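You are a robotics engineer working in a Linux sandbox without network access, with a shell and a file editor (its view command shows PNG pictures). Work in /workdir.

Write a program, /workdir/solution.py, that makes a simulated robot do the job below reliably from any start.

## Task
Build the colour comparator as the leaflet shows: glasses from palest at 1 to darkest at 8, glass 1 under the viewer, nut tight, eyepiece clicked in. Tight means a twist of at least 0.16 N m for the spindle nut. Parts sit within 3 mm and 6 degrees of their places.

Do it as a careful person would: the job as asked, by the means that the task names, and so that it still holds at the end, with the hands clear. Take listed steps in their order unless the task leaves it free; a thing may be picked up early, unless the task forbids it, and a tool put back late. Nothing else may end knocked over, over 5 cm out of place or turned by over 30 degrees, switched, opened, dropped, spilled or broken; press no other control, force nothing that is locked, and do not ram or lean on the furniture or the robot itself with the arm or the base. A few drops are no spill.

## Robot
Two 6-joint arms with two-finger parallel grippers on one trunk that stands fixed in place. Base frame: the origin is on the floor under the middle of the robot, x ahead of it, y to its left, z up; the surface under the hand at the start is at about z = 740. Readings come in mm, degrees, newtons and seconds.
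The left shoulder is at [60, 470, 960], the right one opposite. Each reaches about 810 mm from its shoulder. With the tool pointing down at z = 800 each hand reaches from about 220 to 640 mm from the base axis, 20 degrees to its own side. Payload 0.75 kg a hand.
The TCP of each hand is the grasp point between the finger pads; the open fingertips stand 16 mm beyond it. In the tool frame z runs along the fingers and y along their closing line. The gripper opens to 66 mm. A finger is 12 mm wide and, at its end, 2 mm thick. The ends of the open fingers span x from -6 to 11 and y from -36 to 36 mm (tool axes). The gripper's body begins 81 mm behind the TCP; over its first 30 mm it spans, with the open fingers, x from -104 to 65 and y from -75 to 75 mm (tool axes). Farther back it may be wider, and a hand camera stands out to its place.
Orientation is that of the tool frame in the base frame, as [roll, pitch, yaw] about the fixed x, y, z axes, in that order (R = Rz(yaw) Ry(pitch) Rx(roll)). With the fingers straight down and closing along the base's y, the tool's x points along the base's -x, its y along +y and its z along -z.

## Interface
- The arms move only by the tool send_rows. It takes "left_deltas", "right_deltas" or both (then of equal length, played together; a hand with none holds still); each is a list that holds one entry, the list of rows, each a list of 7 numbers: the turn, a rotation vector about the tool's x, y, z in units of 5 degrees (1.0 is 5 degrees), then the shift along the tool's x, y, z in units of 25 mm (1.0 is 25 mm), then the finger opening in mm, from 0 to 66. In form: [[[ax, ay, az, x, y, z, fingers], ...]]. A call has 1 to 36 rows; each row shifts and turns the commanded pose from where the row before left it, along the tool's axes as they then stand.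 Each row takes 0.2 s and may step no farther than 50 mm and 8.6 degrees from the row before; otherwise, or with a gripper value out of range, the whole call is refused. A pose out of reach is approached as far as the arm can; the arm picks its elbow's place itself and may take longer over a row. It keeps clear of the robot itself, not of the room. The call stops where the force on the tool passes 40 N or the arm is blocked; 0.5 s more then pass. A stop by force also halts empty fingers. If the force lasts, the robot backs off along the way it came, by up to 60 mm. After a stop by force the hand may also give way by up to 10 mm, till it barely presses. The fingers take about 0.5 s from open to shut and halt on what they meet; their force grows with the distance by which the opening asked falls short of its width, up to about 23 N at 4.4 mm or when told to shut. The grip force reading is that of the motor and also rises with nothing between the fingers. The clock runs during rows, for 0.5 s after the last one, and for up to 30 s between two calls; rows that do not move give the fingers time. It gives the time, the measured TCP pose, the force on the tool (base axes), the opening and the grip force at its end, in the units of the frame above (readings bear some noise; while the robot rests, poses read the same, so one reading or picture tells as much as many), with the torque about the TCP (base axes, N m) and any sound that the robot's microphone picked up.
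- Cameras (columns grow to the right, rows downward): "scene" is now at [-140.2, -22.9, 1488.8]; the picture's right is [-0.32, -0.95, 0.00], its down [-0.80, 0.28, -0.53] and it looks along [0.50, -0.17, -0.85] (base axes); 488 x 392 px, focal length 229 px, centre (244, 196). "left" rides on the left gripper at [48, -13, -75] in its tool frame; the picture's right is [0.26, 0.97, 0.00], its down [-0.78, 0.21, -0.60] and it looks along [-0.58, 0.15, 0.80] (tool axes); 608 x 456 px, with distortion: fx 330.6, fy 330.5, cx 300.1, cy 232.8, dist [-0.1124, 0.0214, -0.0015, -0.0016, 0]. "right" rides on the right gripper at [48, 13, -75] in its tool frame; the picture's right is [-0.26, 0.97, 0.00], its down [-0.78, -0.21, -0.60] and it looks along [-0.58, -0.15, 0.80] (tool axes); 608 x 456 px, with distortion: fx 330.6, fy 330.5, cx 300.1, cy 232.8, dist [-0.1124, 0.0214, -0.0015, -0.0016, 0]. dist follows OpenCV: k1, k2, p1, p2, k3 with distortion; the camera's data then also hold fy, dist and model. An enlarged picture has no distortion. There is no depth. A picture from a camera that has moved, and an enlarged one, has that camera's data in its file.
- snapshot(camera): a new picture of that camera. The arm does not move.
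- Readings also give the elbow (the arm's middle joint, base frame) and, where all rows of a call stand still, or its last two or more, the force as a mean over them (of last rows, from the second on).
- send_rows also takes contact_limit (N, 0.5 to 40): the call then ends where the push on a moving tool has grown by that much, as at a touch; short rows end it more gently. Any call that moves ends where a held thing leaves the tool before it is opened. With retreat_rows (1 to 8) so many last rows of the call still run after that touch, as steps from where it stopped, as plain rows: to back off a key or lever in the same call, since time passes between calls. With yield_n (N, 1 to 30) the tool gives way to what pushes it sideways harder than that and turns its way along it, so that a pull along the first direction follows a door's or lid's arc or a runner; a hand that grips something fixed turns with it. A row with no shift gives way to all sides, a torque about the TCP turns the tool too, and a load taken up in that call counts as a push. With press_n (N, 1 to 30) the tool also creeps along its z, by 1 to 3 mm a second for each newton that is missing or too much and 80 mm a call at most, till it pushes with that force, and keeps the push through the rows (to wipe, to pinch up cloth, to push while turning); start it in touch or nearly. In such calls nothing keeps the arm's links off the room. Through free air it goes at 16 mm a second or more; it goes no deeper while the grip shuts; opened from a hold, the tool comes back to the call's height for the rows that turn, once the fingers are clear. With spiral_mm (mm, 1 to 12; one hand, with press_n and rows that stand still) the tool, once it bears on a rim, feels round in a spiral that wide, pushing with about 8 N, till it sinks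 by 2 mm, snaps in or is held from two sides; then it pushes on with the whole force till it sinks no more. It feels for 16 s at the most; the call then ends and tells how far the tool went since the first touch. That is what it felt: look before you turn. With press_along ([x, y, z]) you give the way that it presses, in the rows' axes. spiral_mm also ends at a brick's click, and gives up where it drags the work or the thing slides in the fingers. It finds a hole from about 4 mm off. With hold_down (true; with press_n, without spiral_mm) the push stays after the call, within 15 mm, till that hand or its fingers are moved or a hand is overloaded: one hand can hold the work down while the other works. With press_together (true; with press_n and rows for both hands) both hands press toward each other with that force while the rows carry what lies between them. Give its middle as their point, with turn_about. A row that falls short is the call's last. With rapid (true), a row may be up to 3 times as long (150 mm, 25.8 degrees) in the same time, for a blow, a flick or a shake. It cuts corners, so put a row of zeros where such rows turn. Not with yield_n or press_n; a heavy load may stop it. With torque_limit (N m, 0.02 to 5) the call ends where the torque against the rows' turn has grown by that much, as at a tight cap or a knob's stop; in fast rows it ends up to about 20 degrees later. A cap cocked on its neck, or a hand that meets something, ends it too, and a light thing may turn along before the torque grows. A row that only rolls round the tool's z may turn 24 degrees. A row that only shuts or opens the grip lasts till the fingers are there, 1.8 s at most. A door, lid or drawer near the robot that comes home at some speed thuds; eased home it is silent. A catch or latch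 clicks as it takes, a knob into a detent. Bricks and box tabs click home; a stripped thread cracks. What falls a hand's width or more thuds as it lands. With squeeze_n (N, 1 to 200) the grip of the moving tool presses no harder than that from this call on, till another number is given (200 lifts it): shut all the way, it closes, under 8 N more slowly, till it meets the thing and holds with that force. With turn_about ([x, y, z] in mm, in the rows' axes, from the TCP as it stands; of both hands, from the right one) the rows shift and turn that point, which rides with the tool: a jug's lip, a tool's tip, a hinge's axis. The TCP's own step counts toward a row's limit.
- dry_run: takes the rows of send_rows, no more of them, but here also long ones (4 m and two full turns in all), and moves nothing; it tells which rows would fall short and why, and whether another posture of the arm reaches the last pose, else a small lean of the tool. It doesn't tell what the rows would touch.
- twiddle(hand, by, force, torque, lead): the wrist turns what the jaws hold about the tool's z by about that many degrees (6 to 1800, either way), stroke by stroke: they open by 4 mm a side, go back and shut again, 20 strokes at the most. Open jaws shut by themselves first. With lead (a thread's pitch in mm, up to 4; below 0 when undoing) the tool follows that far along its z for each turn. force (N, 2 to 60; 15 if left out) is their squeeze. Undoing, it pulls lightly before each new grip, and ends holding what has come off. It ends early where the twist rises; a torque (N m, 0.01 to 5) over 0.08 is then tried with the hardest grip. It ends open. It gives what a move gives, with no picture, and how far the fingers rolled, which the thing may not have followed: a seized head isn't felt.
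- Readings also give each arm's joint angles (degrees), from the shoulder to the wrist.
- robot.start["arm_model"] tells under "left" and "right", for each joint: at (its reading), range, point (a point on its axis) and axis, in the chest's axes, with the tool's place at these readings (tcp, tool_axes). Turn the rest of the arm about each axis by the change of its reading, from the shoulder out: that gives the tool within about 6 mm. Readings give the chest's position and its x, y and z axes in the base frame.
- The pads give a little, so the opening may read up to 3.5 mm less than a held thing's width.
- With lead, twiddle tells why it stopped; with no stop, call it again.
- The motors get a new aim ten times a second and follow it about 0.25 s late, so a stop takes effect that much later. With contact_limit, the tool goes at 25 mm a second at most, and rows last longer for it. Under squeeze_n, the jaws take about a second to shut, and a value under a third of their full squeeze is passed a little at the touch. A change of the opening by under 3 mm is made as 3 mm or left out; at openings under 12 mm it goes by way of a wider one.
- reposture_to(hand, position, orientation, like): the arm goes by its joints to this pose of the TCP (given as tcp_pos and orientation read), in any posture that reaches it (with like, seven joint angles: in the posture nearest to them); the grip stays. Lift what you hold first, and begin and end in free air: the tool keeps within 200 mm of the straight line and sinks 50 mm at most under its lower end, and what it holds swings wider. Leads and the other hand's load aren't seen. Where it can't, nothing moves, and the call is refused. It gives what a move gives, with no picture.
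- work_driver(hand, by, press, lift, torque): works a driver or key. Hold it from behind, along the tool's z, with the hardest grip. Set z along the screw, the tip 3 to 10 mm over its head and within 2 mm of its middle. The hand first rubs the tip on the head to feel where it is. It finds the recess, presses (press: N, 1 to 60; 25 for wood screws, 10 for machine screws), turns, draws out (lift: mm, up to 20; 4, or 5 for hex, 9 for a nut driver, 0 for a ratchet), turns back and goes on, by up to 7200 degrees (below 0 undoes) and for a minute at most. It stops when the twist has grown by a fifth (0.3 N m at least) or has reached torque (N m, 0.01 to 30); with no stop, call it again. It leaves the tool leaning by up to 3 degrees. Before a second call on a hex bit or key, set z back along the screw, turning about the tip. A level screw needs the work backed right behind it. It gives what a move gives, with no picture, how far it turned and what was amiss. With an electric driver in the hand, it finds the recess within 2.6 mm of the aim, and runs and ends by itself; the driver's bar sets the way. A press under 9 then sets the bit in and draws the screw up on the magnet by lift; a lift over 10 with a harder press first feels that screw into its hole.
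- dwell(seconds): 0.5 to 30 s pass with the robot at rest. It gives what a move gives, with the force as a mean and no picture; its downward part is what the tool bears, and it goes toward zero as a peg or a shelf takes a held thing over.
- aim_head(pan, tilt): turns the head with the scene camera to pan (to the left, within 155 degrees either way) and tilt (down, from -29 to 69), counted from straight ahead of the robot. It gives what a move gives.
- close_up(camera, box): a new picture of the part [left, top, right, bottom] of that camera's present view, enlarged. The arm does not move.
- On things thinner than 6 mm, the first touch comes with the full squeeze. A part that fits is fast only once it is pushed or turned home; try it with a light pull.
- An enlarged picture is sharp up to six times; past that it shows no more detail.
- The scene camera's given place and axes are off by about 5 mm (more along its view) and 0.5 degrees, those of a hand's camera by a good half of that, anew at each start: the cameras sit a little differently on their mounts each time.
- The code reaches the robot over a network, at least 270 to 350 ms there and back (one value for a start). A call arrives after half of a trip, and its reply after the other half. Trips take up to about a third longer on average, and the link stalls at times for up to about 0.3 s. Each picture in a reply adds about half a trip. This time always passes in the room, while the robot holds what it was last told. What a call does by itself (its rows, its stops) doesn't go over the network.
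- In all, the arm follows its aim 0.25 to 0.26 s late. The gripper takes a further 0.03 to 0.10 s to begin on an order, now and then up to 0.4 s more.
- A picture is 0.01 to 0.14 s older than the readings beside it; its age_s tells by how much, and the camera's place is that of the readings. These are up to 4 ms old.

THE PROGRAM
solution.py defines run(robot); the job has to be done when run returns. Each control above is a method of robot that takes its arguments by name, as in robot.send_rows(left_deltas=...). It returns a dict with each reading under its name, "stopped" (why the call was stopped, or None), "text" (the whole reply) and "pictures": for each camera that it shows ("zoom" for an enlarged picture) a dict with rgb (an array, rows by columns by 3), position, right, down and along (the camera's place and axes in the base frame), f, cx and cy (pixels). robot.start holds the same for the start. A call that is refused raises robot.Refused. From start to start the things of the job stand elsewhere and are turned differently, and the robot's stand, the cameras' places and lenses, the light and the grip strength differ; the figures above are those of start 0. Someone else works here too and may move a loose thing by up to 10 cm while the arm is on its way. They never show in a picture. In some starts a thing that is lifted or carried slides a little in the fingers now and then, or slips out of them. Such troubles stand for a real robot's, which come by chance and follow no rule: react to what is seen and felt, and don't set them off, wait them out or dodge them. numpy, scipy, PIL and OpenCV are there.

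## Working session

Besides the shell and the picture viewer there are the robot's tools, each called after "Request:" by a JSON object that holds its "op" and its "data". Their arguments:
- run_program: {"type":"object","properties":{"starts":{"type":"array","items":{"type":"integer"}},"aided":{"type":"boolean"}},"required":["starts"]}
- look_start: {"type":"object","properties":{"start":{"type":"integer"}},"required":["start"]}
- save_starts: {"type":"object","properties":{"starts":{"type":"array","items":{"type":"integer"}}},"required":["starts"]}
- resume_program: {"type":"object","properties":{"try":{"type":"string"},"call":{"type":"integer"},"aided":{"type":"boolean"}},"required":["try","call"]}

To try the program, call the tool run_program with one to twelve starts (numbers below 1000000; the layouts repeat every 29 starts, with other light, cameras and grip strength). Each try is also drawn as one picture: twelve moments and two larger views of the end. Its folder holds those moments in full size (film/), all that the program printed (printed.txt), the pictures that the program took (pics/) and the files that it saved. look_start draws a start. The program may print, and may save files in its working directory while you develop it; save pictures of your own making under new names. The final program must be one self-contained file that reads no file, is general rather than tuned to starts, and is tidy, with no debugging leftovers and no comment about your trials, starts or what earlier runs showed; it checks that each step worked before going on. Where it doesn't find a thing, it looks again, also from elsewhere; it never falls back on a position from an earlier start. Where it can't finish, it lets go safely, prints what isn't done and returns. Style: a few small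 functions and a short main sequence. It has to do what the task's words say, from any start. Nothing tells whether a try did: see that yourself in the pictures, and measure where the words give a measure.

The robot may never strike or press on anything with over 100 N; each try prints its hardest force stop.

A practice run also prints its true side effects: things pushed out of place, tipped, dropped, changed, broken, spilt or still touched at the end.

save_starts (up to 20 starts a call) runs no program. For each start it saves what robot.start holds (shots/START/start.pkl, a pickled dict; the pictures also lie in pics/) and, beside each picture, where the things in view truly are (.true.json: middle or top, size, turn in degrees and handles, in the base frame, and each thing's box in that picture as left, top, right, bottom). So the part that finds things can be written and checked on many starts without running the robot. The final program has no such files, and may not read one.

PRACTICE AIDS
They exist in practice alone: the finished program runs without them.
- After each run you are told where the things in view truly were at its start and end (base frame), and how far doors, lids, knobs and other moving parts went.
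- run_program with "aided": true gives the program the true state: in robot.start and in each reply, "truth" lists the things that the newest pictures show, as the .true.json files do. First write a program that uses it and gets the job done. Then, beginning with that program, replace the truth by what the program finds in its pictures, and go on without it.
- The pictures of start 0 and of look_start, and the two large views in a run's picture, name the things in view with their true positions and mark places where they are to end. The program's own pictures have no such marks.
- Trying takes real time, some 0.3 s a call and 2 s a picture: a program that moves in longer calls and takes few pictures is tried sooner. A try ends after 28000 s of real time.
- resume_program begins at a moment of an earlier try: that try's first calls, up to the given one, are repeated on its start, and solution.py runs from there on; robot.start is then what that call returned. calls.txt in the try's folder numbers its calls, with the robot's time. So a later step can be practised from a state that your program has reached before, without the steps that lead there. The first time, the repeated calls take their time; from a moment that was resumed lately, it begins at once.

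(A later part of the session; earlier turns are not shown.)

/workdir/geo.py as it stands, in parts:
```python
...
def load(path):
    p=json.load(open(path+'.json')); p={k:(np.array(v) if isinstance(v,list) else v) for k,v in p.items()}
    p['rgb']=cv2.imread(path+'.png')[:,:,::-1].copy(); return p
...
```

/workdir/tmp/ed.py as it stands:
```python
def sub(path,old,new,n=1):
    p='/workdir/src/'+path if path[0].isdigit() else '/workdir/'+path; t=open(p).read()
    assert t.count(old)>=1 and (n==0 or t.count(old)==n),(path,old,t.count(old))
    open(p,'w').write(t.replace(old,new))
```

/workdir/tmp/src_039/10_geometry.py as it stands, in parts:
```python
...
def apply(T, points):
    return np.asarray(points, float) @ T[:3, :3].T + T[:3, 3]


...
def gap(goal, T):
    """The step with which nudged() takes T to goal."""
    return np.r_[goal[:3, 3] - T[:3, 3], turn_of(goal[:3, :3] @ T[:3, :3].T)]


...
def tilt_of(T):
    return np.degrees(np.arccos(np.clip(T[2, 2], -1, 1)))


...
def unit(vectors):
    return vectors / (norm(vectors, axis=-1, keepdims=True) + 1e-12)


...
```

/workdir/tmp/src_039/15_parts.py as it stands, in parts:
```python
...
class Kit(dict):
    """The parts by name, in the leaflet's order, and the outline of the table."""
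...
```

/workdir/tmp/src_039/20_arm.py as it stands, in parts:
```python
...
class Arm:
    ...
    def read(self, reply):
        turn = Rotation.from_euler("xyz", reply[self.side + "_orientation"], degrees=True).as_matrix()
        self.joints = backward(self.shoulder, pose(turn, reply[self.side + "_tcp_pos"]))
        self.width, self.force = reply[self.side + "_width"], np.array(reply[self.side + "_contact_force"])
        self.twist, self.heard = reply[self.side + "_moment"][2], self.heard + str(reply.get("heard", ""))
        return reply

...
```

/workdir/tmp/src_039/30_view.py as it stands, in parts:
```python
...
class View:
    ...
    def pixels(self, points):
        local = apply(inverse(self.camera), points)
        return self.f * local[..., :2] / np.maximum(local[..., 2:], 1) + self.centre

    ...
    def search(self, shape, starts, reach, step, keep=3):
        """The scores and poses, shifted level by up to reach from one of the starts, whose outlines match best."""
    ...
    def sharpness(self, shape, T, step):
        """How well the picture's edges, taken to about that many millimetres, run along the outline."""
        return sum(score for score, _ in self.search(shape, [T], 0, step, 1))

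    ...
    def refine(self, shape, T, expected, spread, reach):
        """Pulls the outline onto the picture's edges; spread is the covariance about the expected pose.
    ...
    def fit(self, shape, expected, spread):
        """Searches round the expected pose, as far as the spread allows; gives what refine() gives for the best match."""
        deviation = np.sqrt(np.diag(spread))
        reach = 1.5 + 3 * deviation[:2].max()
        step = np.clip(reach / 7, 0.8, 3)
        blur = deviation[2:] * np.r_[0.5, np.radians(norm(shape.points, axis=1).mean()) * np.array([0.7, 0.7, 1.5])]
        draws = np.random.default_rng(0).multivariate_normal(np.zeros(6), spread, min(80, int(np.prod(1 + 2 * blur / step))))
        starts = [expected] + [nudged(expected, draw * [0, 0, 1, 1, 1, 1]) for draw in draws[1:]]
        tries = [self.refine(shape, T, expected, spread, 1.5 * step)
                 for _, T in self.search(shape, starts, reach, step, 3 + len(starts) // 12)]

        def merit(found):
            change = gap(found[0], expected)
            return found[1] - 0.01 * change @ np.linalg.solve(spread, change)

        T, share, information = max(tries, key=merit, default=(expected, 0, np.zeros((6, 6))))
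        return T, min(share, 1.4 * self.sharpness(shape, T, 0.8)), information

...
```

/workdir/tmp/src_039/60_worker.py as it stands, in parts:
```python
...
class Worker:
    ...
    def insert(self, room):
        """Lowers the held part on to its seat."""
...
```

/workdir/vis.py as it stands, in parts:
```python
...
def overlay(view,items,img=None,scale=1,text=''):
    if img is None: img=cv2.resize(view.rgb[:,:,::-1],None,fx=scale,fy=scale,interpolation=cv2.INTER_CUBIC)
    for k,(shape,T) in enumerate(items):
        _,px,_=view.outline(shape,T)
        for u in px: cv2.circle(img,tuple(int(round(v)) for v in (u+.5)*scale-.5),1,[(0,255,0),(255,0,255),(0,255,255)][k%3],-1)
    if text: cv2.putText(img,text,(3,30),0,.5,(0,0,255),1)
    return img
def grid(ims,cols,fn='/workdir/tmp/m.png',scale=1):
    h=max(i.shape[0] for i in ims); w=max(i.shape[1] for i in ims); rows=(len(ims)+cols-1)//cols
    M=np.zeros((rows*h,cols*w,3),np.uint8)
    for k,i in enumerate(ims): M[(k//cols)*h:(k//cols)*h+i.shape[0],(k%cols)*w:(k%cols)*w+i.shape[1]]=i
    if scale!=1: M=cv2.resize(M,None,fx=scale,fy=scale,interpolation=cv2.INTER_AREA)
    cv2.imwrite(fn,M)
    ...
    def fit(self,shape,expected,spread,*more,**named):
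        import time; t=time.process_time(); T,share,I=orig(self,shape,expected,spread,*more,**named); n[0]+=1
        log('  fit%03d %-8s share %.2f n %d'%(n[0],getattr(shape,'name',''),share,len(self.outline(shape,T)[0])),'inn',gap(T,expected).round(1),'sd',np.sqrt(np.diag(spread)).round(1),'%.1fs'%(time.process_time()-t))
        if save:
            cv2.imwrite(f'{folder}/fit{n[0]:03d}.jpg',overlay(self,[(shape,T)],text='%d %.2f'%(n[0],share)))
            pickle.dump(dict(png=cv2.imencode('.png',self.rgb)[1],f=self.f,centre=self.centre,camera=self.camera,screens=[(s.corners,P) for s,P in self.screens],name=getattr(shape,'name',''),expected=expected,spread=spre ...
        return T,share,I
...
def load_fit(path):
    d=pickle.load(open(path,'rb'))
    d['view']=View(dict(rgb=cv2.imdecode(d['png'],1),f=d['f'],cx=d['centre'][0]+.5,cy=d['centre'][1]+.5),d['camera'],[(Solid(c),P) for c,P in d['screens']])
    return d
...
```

View /workdir/tmp/m.png

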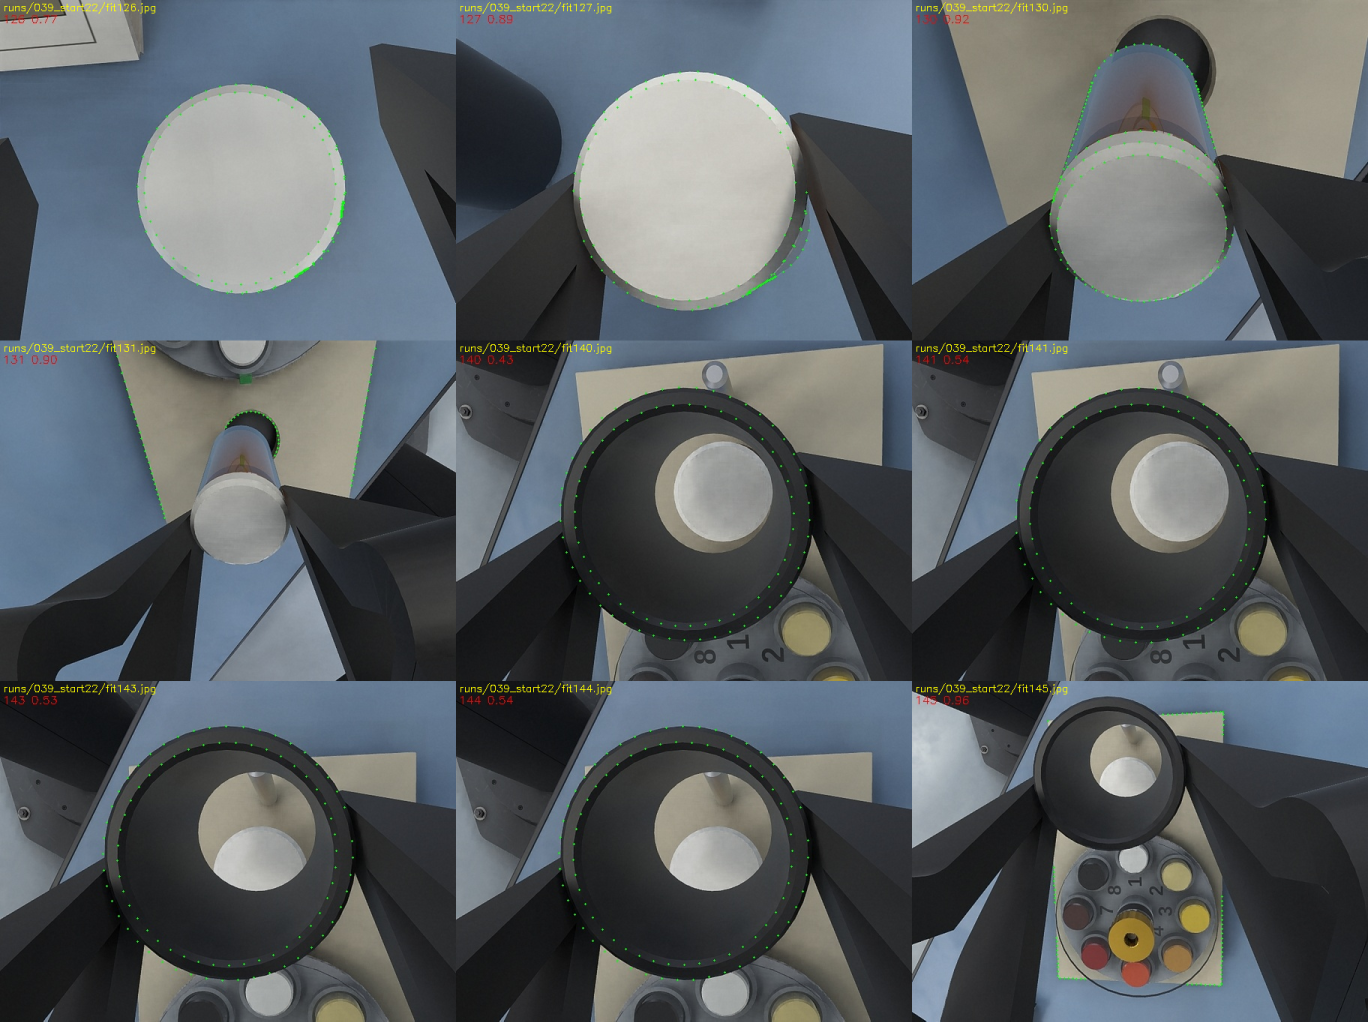

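View /workdir/tmp/m2.png

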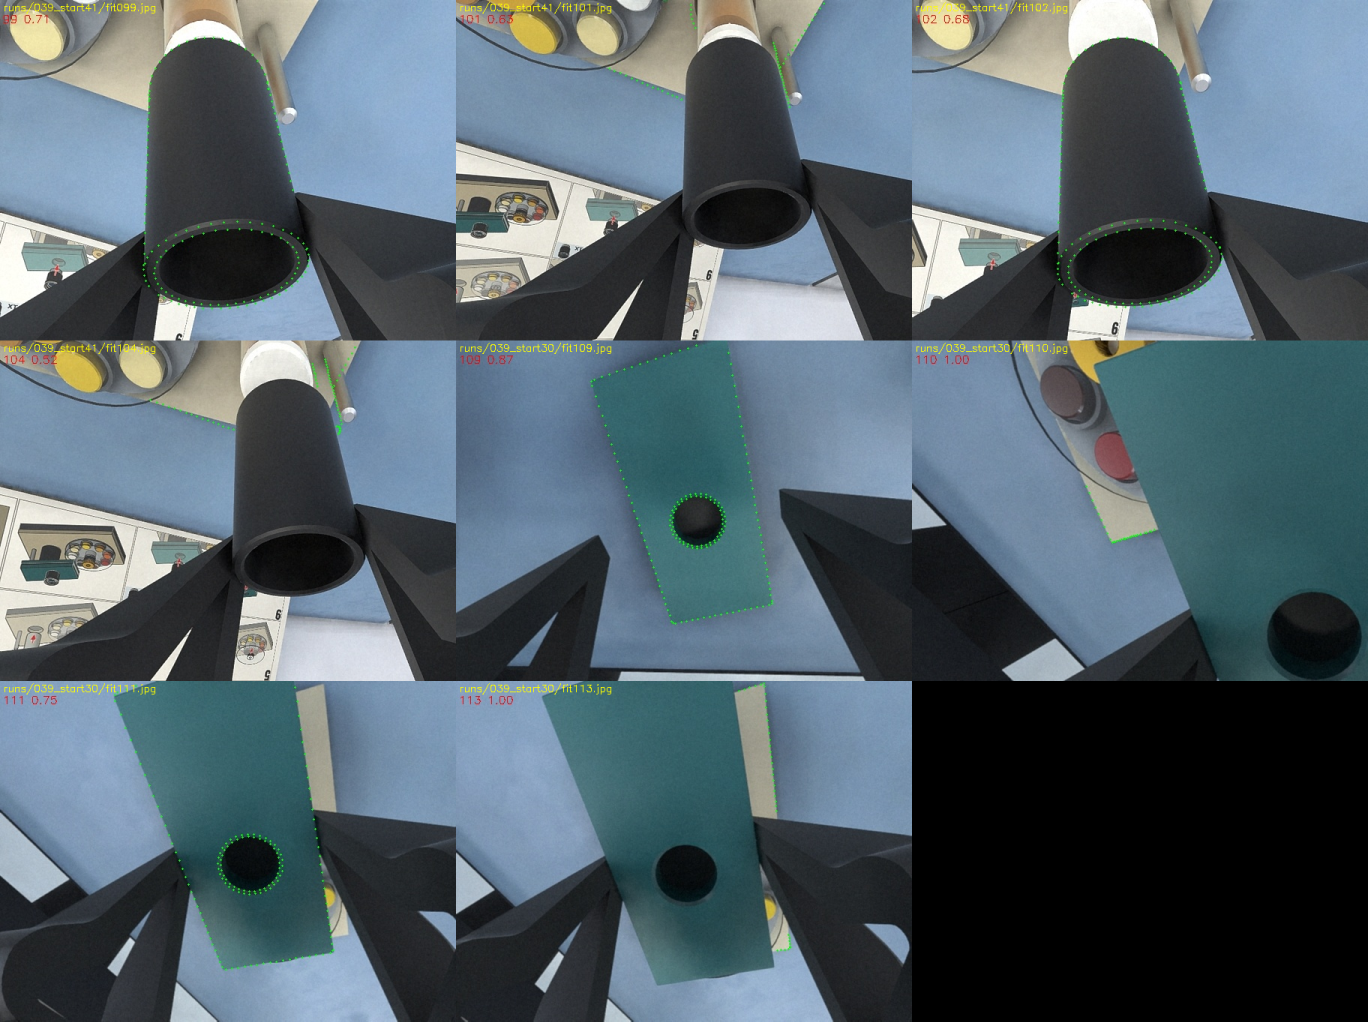

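```bash
cd /workdir && for s in 34 39 ; do echo "=== $s"; grep -n -B14 -A6 "TROUBLE" runs/039_start$s/out.txt | cut -c1-170 | head -40; done; for s in 22 25 32 41; do echo "=== $s"; grep -A200 "TROUBLE the .* is not where" runs/039_start$s/out.txt | grep "route\|TROUBLE\|find nut\|find cover\|find brown\|find orange" | head -5 | cut -c1-150; done
```

```text
=== 34
309-     lower -1.5 [-0.68  0.72  3.44  0.4   0.29 -0.19] [-6.6 -3.1 10.6]
310-  fit021 base     share 0.83 n 209 inn [-0.2 -0.1 -0.2  0.3  0.2 -0. ] sd [4.4 4.4 1.3 0.4 0.4 3. ] 0.3s
311-  fit022 filter   share 0.73 n 90 inn [-0.3  0.1  2.2  1.2 -0.1 -0. ] sd [1.5 1.5 3.  2.5 2.5 3. ] 0.2s
312-  seat filter [-0.12 -0.26  2.22] tilt 1.2 yaw 50.0
313-CHECKPOINT mount_filter call 143
314-STEP mount_wheel clock 240.7 call 143 real 363 cpu 43
315-  glance [('yellow', 0.037), ('black', 0.027)]
316-  route wheel left (-48, 0) cost 2.0 + 2.5 None
317-  fit023 wheel    share 0.97 n 367 inn [ 0.4  0.5 -3.5 -0.1  0.6 -0.4] sd [4.4 4.4 1.9 0.5 0.5 9. ] 0.4s
318-     lower 29.0 [-1.38  0.05  1.38  0.41  0.63  0.31] [-10.3   8.3   4.8]
319-     lower 19.0 [-1.27  0.6   0.15  0.59  0.72  0.42] [-9.1  7.   5. ]
320-     lower 8 [ 0.5  -1.53  0.93 -0.13 -0.28  0.17] [-3.9  1.3  5.4]
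321-     lower 3 [ 1.39 -1.39  2.84  0.01 -0.82 -0.04] [-4.9  6.   8.2]
322-     lower 0.3 [ 2.68 -0.02  6.01  0.11 -1.2   0.06] [-6.6  6.7 13.6]
323:TROUBLE the fingers do not get down round the wheel
324-       base 0.84 0.73 0.59 [ 470.01 -146.15  740.01] 0 -82
325-       base 0.58 0.47 0.59 [ 470.1  -146.05  740.01] 0 98
326-       base 0.84 0.73 0.64 [ 470.02 -146.16  740.01] 0 -82
327-       base 0.58 0.47 0.64 [ 470.1  -146.04  740.01] 0 98
328-       base 0.84 0.73 0.59 [ 470.02 -146.16  740.01] 0 -82
329-       base 0.58 0.47 0.59 [ 470.09 -146.05  740.01] 0 98
=== 39
780-  fit088 wheel    share 0.86 n 358 inn [-0.1  0.5  0.3  0.   0.5 -0.1] sd [1.5 1.5 3.  2.5 2.5 9. ] 0.8s
781-  seat wheel [-0.48 -0.03  0.3 ] tilt 0.5 yaw -0.1
782-  tab [25  0  0  0  0  0  0  0]
783-CHECKPOINT turn_wheel call 538
784-STEP mount_cover clock 859.9 call 538 real 1121 cpu 86
785-  glance []
786-  route cover right (0, 0) cost 0.0 + 0.0 None
787-  fit089 cover    share 0.91 n 180 inn [ 1.4  1.1  0.5 -0.2  0.1  0. ] sd [4.2 4.2 1.9 0.4 0.5 3. ] 0.1s
788-     lower 27.4 [ 0.69  0.09  0.77  0.18 -0.54  0.1 ] [5.3 2.  3.7]
789-     lower 17.4 [-0.39 -0.65 -1.76 -0.07 -0.09 -0.06] [-5.7 -2.5  3.8]
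790-     lower 8 [-0.54  0.36  0.07 -0.01 -0.14 -0.11] [-4.4 -2.1  4.1]
791-     lower 3 [-1.34  0.03 -0.61 -0.15  0.04 -0.13] [-9.5 -3.   4.3]
792-     lower 0.3 [ 0.91  0.41 -0.25  0.01 -0.51  0.04] [-3.8 -2.5  3.8]
793-   [550] send_rows STOPPED: stopped in row 6 (right hand): the held thing left the tool; the commanded pose is now the measured one
794:TROUBLE stopped in row 6 (right hand): the held thing left the tool; the commanded pose is now the measured one
795-       base 0.29 0.19 0.58 [ 412.91 -106.86  739.99] 0 107
796-       base 0.32 0.20 0.58 [ 413.02 -106.92  739.98] 0 -73
797-       base 0.37 0.20 0.58 [ 420.28 -105.98  740.  ] 0 -79
798-       base 0.31 0.19 0.58 [ 417.83 -104.01  739.99] 0 104
799-       base 0.37 0.26 0.16 [408.6  -91.75 739.96] 0 -73
800-       base 0.29 0.20 0.16 [408.26 -93.14 740.01] 0 107
=== 22
TROUBLE the nut is not where it was
   find cover 740 0.79
   find nut 740 0.77
   find orange 740 0.84
   find brown 740 0.85
=== 25
TROUBLE the cover is not where it was
   find cover 740 0.71
   find nut 740 0.76
  route cover right (12, 0) cost 0.2 + 0.1 None
  route nut right (0, 0) cost 0.0 + 0.0 None
=== 32
TROUBLE the brown is not where it was
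   find cover 740 0.74
   find nut 740 0.77
   find brown 740 0.82
  route brown left (-12, 0) cost 0.1 + 0.6 None
=== 41
TROUBLE the orange is not where it was
   find cover 740 0.79
   find nut 740 0.77
   find orange 740 0.88
   find brown 740 0.83
```

View /workdir/runs/039_start22/film.png

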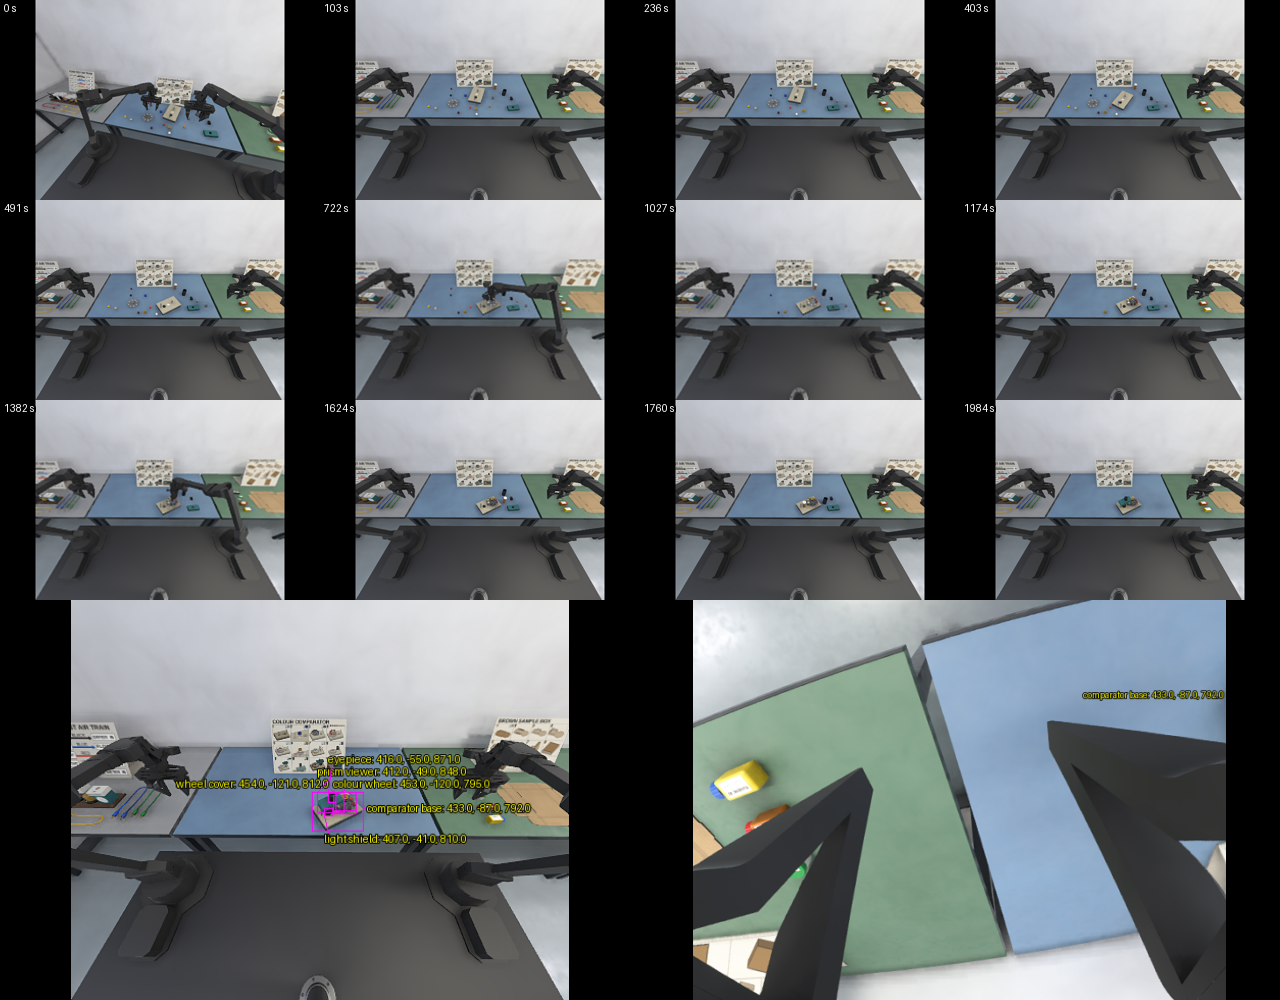

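```bash
cd /workdir && cat > tmp/a.py <<'EOF'
import sys; sys.path.insert(0,'/workdir')
from dev2 import *
import vis
K=Kit()
d=load_fit('runs/039_start41/fit101.pkl'); v=d['view']; sh=K['base'].shape
ims=[overlay(v,[(sh,d['expected'])],text='expected',scale=1.3)]
T,s,I=v.fit(sh,d['expected'],d['spread']); print(s,gap(T,d['expected'])); ims.append(overlay(v,[(sh,T)],text='fit',scale=1.3))
T,s,I=v.refine(sh,d['expected'],d['expected'],d['spread'],3); print(s,v.sharpness(sh,T,0.8),gap(T,d['expected'])); ims.append(overlay(v,[(sh,T)],text='refine',scale=1.3))
T,s,I=v.fit(sh,d['expected'],d['spread']/6); print(s,gap(T,d['expected'])); ims.append(overlay(v,[(sh,T)],text='tight',scale=1.3))
grid(ims,2)
# innovations along the ray
import collections
S=collections.defaultdict(list)
for f in glob.glob('runs/03[89]_start*/fit*.pkl'):
    d=pickle.load(open(f,'rb'))
    if d['share']<0.6 or not d['name']: continue
    sd=np.sqrt(np.diag(d['spread']))
    if not(sd[0]>4 and sd[3]<1.3 and sd[3]!=1.0): continue
    ray=unit(d['T'][:3,3]-d['camera'][:3,3]); g=gap(d['T'],d['expected'])
    S[d['name']].append((np.degrees(np.arccos(abs(ray@d['T'][:3,2]))),g[2],d['share']))
for n,a in S.items():
    a=np.array(a); print(n,len(a),' | '.join('%d-%d n%d z %.1f+-%.1f s %.2f'%(lo,hi,m.sum(),a[m,1].mean(),a[m,1].std(),a[m,2].mean()) for lo,hi in((0,12),(12,25),(25,45),(45,90)) if (m:=(a[:,0]>=lo)&(a[:,0]<hi)).any()))
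EOF
timeout 500 python - < tmp/a.py
```

```text
0.631578947368421 [ 2.58 -0.39 -0.1  -0.03 -0.1  -5.31]
0.9358974358974359 0.6557820394359845 [ 2.13  1.29  0.36  0.15 -0.07  0.42]
0.9182689757850162 [ 1.81  1.03  0.76  0.12 -0.09  0.28]
wheel 449 0-12 n27 z -0.4+-0.8 s 0.91 | 12-25 n197 z -0.1+-0.5 s 0.92 | 25-45 n189 z -0.1+-0.5 s 0.92 | 45-90 n36 z 0.3+-0.6 s 0.92
base 605 0-12 n82 z 0.3+-0.5 s 0.93 | 12-25 n271 z 0.2+-0.6 s 0.88 | 25-45 n238 z -0.3+-2.7 s 0.86 | 45-90 n14 z -0.2+-1.1 s 0.85
brown 25 0-12 n4 z -0.1+-0.5 s 0.95 | 12-25 n8 z 0.2+-0.8 s 0.98 | 25-45 n13 z 0.4+-0.7 s 0.91
filter 28 0-12 n9 z -0.1+-0.6 s 0.97 | 12-25 n12 z 0.3+-0.3 s 0.97 | 25-45 n7 z 0.7+-0.4 s 0.91
eyepiece 49 12-25 n17 z -0.1+-0.9 s 0.77 | 25-45 n15 z -0.3+-0.9 s 0.74 | 45-90 n17 z -2.0+-1.3 s 0.74
orange 27 0-12 n11 z 0.5+-0.7 s 0.98 | 12-25 n8 z 0.3+-0.8 s 0.99 | 25-45 n8 z 0.4+-1.3 s 0.90
cell 36 0-12 n5 z 0.1+-1.5 s 0.77 | 12-25 n28 z -0.4+-0.7 s 0.85 | 25-45 n3 z 0.1+-0.6 s 0.88
cover 28 0-12 n2 z -1.8+-0.0 s 0.94 | 12-25 n15 z 0.4+-1.2 s 0.95 | 25-45 n11 z 0.2+-1.0 s 0.95
gold 27 0-12 n4 z 0.4+-0.5 s 0.98 | 12-25 n10 z 0.3+-1.0 s 0.98 | 25-45 n13 z 0.9+-1.3 s 0.92
white 25 0-12 n3 z 0.9+-0.9 s 0.92 | 12-25 n5 z 0.9+-0.6 s 0.96 | 25-45 n17 z 0.8+-1.3 s 0.89
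yellow 26 0-12 n2 z 0.6+-0.3 s 0.98 | 12-25 n8 z 0.3+-0.7 s 0.97 | 25-45 n16 z 0.3+-0.9 s 0.91
black 29 0-12 n5 z -0.1+-0.6 s 0.95 | 12-25 n13 z 0.2+-0.9 s 0.96 | 25-45 n10 z 0.7+-0.9 s 0.89 | 45-90 n1 z 2.5+-0.0 s 0.86
viewer 115 0-12 n14 z -0.0+-0.5 s 0.88 | 12-25 n79 z -0.1+-0.7 s 0.90 | 25-45 n22 z -0.0+-0.5 s 0.88
cream 25 0-12 n6 z 0.9+-0.8 s 0.93 | 12-25 n6 z 1.0+-0.6 s 0.96 | 25-45 n13 z 0.5+-0.6 s 0.90
red 26 0-12 n6 z -0.6+-0.4 s 0.97 | 12-25 n9 z 0.2+-0.7 s 0.98 | 25-45 n11 z 0.5+-1.2 s 0.91
shield 33 0-12 n4 z -0.3+-1.6 s 0.71 | 12-25 n25 z -1.2+-0.6 s 0.76 | 25-45 n4 z -1.2+-0.5 s 0.75
nut 30 12-25 n25 z -1.7+-0.5 s 0.87 | 25-45 n4 z -1.6+-2.2 s 0.91 | 45-90 n1 z -0.4+-0.0 s 0.60
```

View /workdir/tmp/m.png

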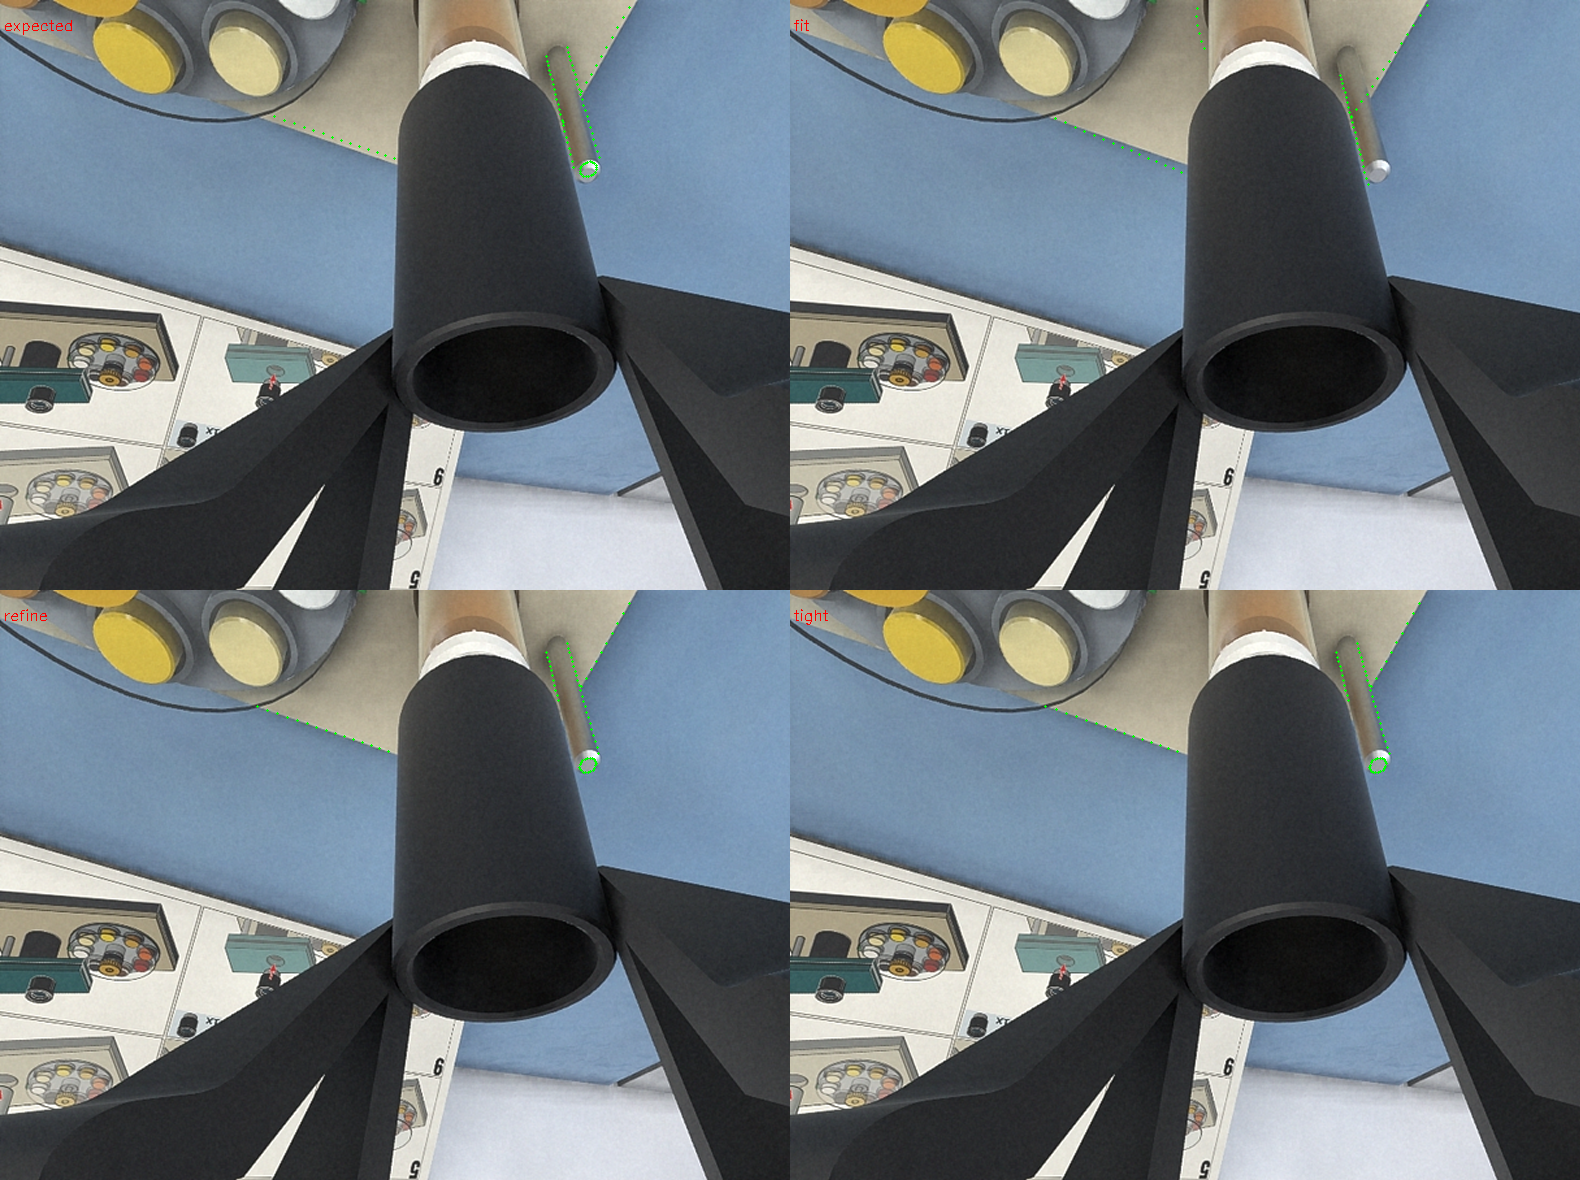

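```bash
cd /workdir && cat > tmp/e.py <<'EOF'
exec(open('/workdir/tmp/ed.py').read())
sub('30_view.py','''        tries = [self.refine(shape, T, expected, spread, 1.5 * step)
                 for _, T in self.search(shape, starts, reach, step, 3 + len(starts) // 12)]
''','''        matches = [T for _, T in self.search(shape, starts, reach, step, 3 + len(starts) // 12)]
        tries = [self.refine(shape, T, expected, spread, 1.5 * step) for T in [expected, *matches]]
''')
sub('30_view.py','''max(tries, key=merit, default=(expected, 0, np.zeros((6, 6))))''','''max(tries, key=merit)''')
EOF
python - < tmp/e.py; cat > tmp/a.py <<'EOF'
import sys; sys.path.insert(0,'/workdir')
from dev2 import *
import vis
K=Kit(); n=0
import os
part=int(os.environ['P'])
for k,f in enumerate(sorted(glob.glob('runs/039_start*/fit*.pkl'))):
    if k%2!=part: continue
    d=load_fit(f)
    if not d['name']: continue
    v=d['view']; sh=K[d['name']].shape; sp=d['spread']; e=d['expected']
    dev=np.sqrt(np.diag(sp)); step=np.clip((1.5+3*dev[:2].max())/7,0.8,3)
    T,s,_=v.refine(sh,e,e,sp,1.5*step); n+=1
    m=lambda T,s:s-0.01*gap(T,e)@np.linalg.solve(sp,gap(T,e))
    s=min(s,1.4*v.sharpness(sh,T,0.8))
    g=gap(T,d['T'])
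    if m(T,s)>m(d['T'],d['share']) and (norm(g[:3])>1 or norm(g[3:5])>1.5) and s>0.45: print(f[9:],d['name'],'%.2f -> %.2f'%(d['share'],s),gap(d['T'],e).round(1),gap(T,e).round(1))
print(n)
EOF
(P=0 timeout 550 python - < tmp/a.py > tmp/o0.txt) & (P=1 timeout 550 python - < tmp/a.py > tmp/o1.txt); wait; cat tmp/o0.txt tmp/o1.txt | cut -c1-170 | head -60
```

```text
start22/fit066.pkl yellow 0.64 -> 0.74 [ 0.3  1.2  2.9 -0.5 -0.3  0. ] [ 0.5  0.3 -0.3  0.7  0.1  0. ]
start22/fit096.pkl black 0.76 -> 0.86 [-0.2  0.1  2.7 -2.2  1.4  0. ] [ 0.2 -0.3 -0.5 -0.1 -0.2  0. ]
start28/fit132.pkl base 0.71 -> 0.96 [ 0.9 -3.7  0.2 -0.1 -0.1 -0. ] [ 0.6 -0.2  0.4  0.3 -0.   0. ]
start29/fit019.pkl filter 0.73 -> 0.78 [-0.5 -0.4  0.7  0.5 -0.8 -0. ] [-0.4 -0.2  0.2 -0.7  1.2  0. ]
start32/fit073.pkl brown 0.61 -> 0.67 [ 0.3 -0.4  2.1  3.  -0.4  0. ] [-0.3 -0.1  1.2  0.8  1.9 -0. ]
start34/fit073.pkl brown 0.75 -> 0.82 [ 0.9 -1.4  5.7 -1.8  1.3 -0. ] [ 0.2 -0.3  0.7 -0.2 -0.2 -0. ]
start37/fit079.pkl red 0.72 -> 0.80 [ 0.5 -0.7  3.7  1.   1.3  0. ] [ 0.3  0.  -0.2 -0.4 -0.3  0. ]
start39/fit110.pkl cell 0.60 -> 0.75 [ 1.9  3.6 -0.2  1.5 -1.7  1. ] [-0.3  1.3 -0.   0.1 -0.2  0.3]
start41/fit101.pkl base 0.63 -> 0.92 [ 2.6 -0.4 -0.1 -0.  -0.1 -5.3] [ 2.1  1.3  0.4  0.2 -0.1  0.4]
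start43/fit020.pkl filter 0.61 -> 0.77 [-0.5 -0.3  0.4 -0.1 -2.2  0. ] [-0.5 -0.3  0.3  0.3  1.3 -0. ]
start43/fit124.pkl eyepiece 0.55 -> 0.71 [-1.6  3.7  1.8  7.7  5.  -2.2] [ 1.1 -0.6  1.   0.4 -0.1  0.2]
860
start18/fit078.pkl orange 0.61 -> 0.71 [-1.3 -0.7  4.7 -1.6  0.3 -0. ] [-0.2 -0.2  0.4 -0.1  1.2 -0. ]
start25/fit020.pkl filter 0.72 -> 0.83 [-0.7 -0.4  0.7  1.3 -1.4 -0. ] [-0.6 -0.3  0.3 -1.3  0.7  0. ]
start25/fit124.pkl eyepiece 0.58 -> 0.57 [ 0.6 -3.4  0.4  1.6  0.3  0. ] [ 0.   0.1  1.4 -0.8 -0.9  0. ]
start28/fit021.pkl base 0.93 -> 0.96 [ 2.1  1.3  2.  -0.1 -0.4 -0.2] [ 1.7  1.2  0.9 -0.1 -0.2 -0.2]
start28/fit113.pkl eyepiece 0.47 -> 0.54 [ 0.7  0.5 -3.2 -0.1  0.   0.4] [-0.4  0.7 -2.4 -0.   0.   0.5]
start29/fit060.pkl red 0.62 -> 0.77 [-0.9  0.   1.3  2.6 -2.8 -0. ] [-0.4  0.1 -0.1 -0.3  0.7  0. ]
start29/fit116.pkl eyepiece 0.51 -> 0.80 [-9.1 -3.5 -1.5 -3.   8.8 -0.1] [-2.4  0.  -1.3  0.9  0.7  0.8]
start30/fit021.pkl filter 0.75 -> 0.85 [-0.5 -0.4  0.4  1.4 -1.8  0. ] [-0.3 -0.2  0.1 -0.9  1.2 -0. ]
start32/fit088.pkl base 0.92 -> 0.98 [ 0.3 -1.2  1.4  0.1  0.   0.1] [-0.6  0.9  1.4  0.1  0.   0.1]
start34/fit066.pkl red 0.63 -> 0.73 [ 0.4  1.2  3.3 -1.5  1.4  0. ] [ 0.4  0.2 -0.4  0.6 -0.1 -0. ]
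start37/fit022.pkl filter 0.58 -> 0.80 [-0.6 -0.6  2.  -0.7 -0.9  0. ] [ 0.1  0.   0.2 -0.1  1.5 -0. ]
start37/fit042.pkl base 0.60 -> 0.95 [-0.9 -3.   0.  -0.1 -0.1 -0.1] [-0.7  0.3 -0.2  0.1 -0.1 -0.2]
start39/fit049.pkl cream 0.54 -> 0.75 [-2.1 -0.6  4.3 -1.  -0.6  0. ] [-0.7  0.   0.6  0.2  0.5 -0. ]
start41/fit130.pkl eyepiece 0.54 -> 0.51 [-0.6  3.9 -1.   0.3 -2.1 -0. ] [-0.6  1.3  0.7 -0.  -1.2 -0. ]
start41/fit142.pkl base 0.66 -> 0.99 [-2.6 -0.8  1.2 -0.1 -0.2 -0.2] [-0.1 -0.5  1.1 -0.1 -0.4 -0.3]
856
```

```bash
cd /workdir && cat > tmp/a.py <<'EOF'
import sys; sys.path.insert(0,'/workdir')
from dev2 import *
import vis
K=Kit(); by=collections.defaultdict(list)
for f in sorted(glob.glob('runs/03[89]_start*/fit*.pkl')):
    d=pickle.load(open(f,'rb'))
    if d['name'] in('shield','nut','eyepiece','cell'): by[d['name']].append((f,np.sqrt(np.diag(d['spread'])).round(1).tolist(),d['share'],np.degrees(np.arccos(abs(unit(d['T'][:3,3]-d['camera'][:3,3])@d['T'][:3,2]))),tilt_of(d['T'])))
pickle.dump(dict(by),open('tmp/by.pkl','wb'))
ims=[]
for n in by:
    L=[x for x in by[n] if x[2]>0.6]
    L.sort(key=lambda x:x[3]); 
    for x in (L[3],L[len(L)//2],L[-4]):
        d=load_fit(x[0]); v=d['view']; px=v.pixels(apply(d['T'],K[n].corners)); lo=np.maximum(px.min(0)-12,0).astype(int); hi=np.minimum(px.max(0)+12,v.size).astype(int)
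        s=480/max(hi-lo); im=overlay(v,[(K[n].shape,d['T'])],scale=s); ims.append(im[int(lo[1]*s):int(hi[1]*s),int(lo[0]*s):int(hi[0]*s)])
grid(ims,3)
EOF
timeout 500 python - < tmp/a.py
```

```text
(no output)
```

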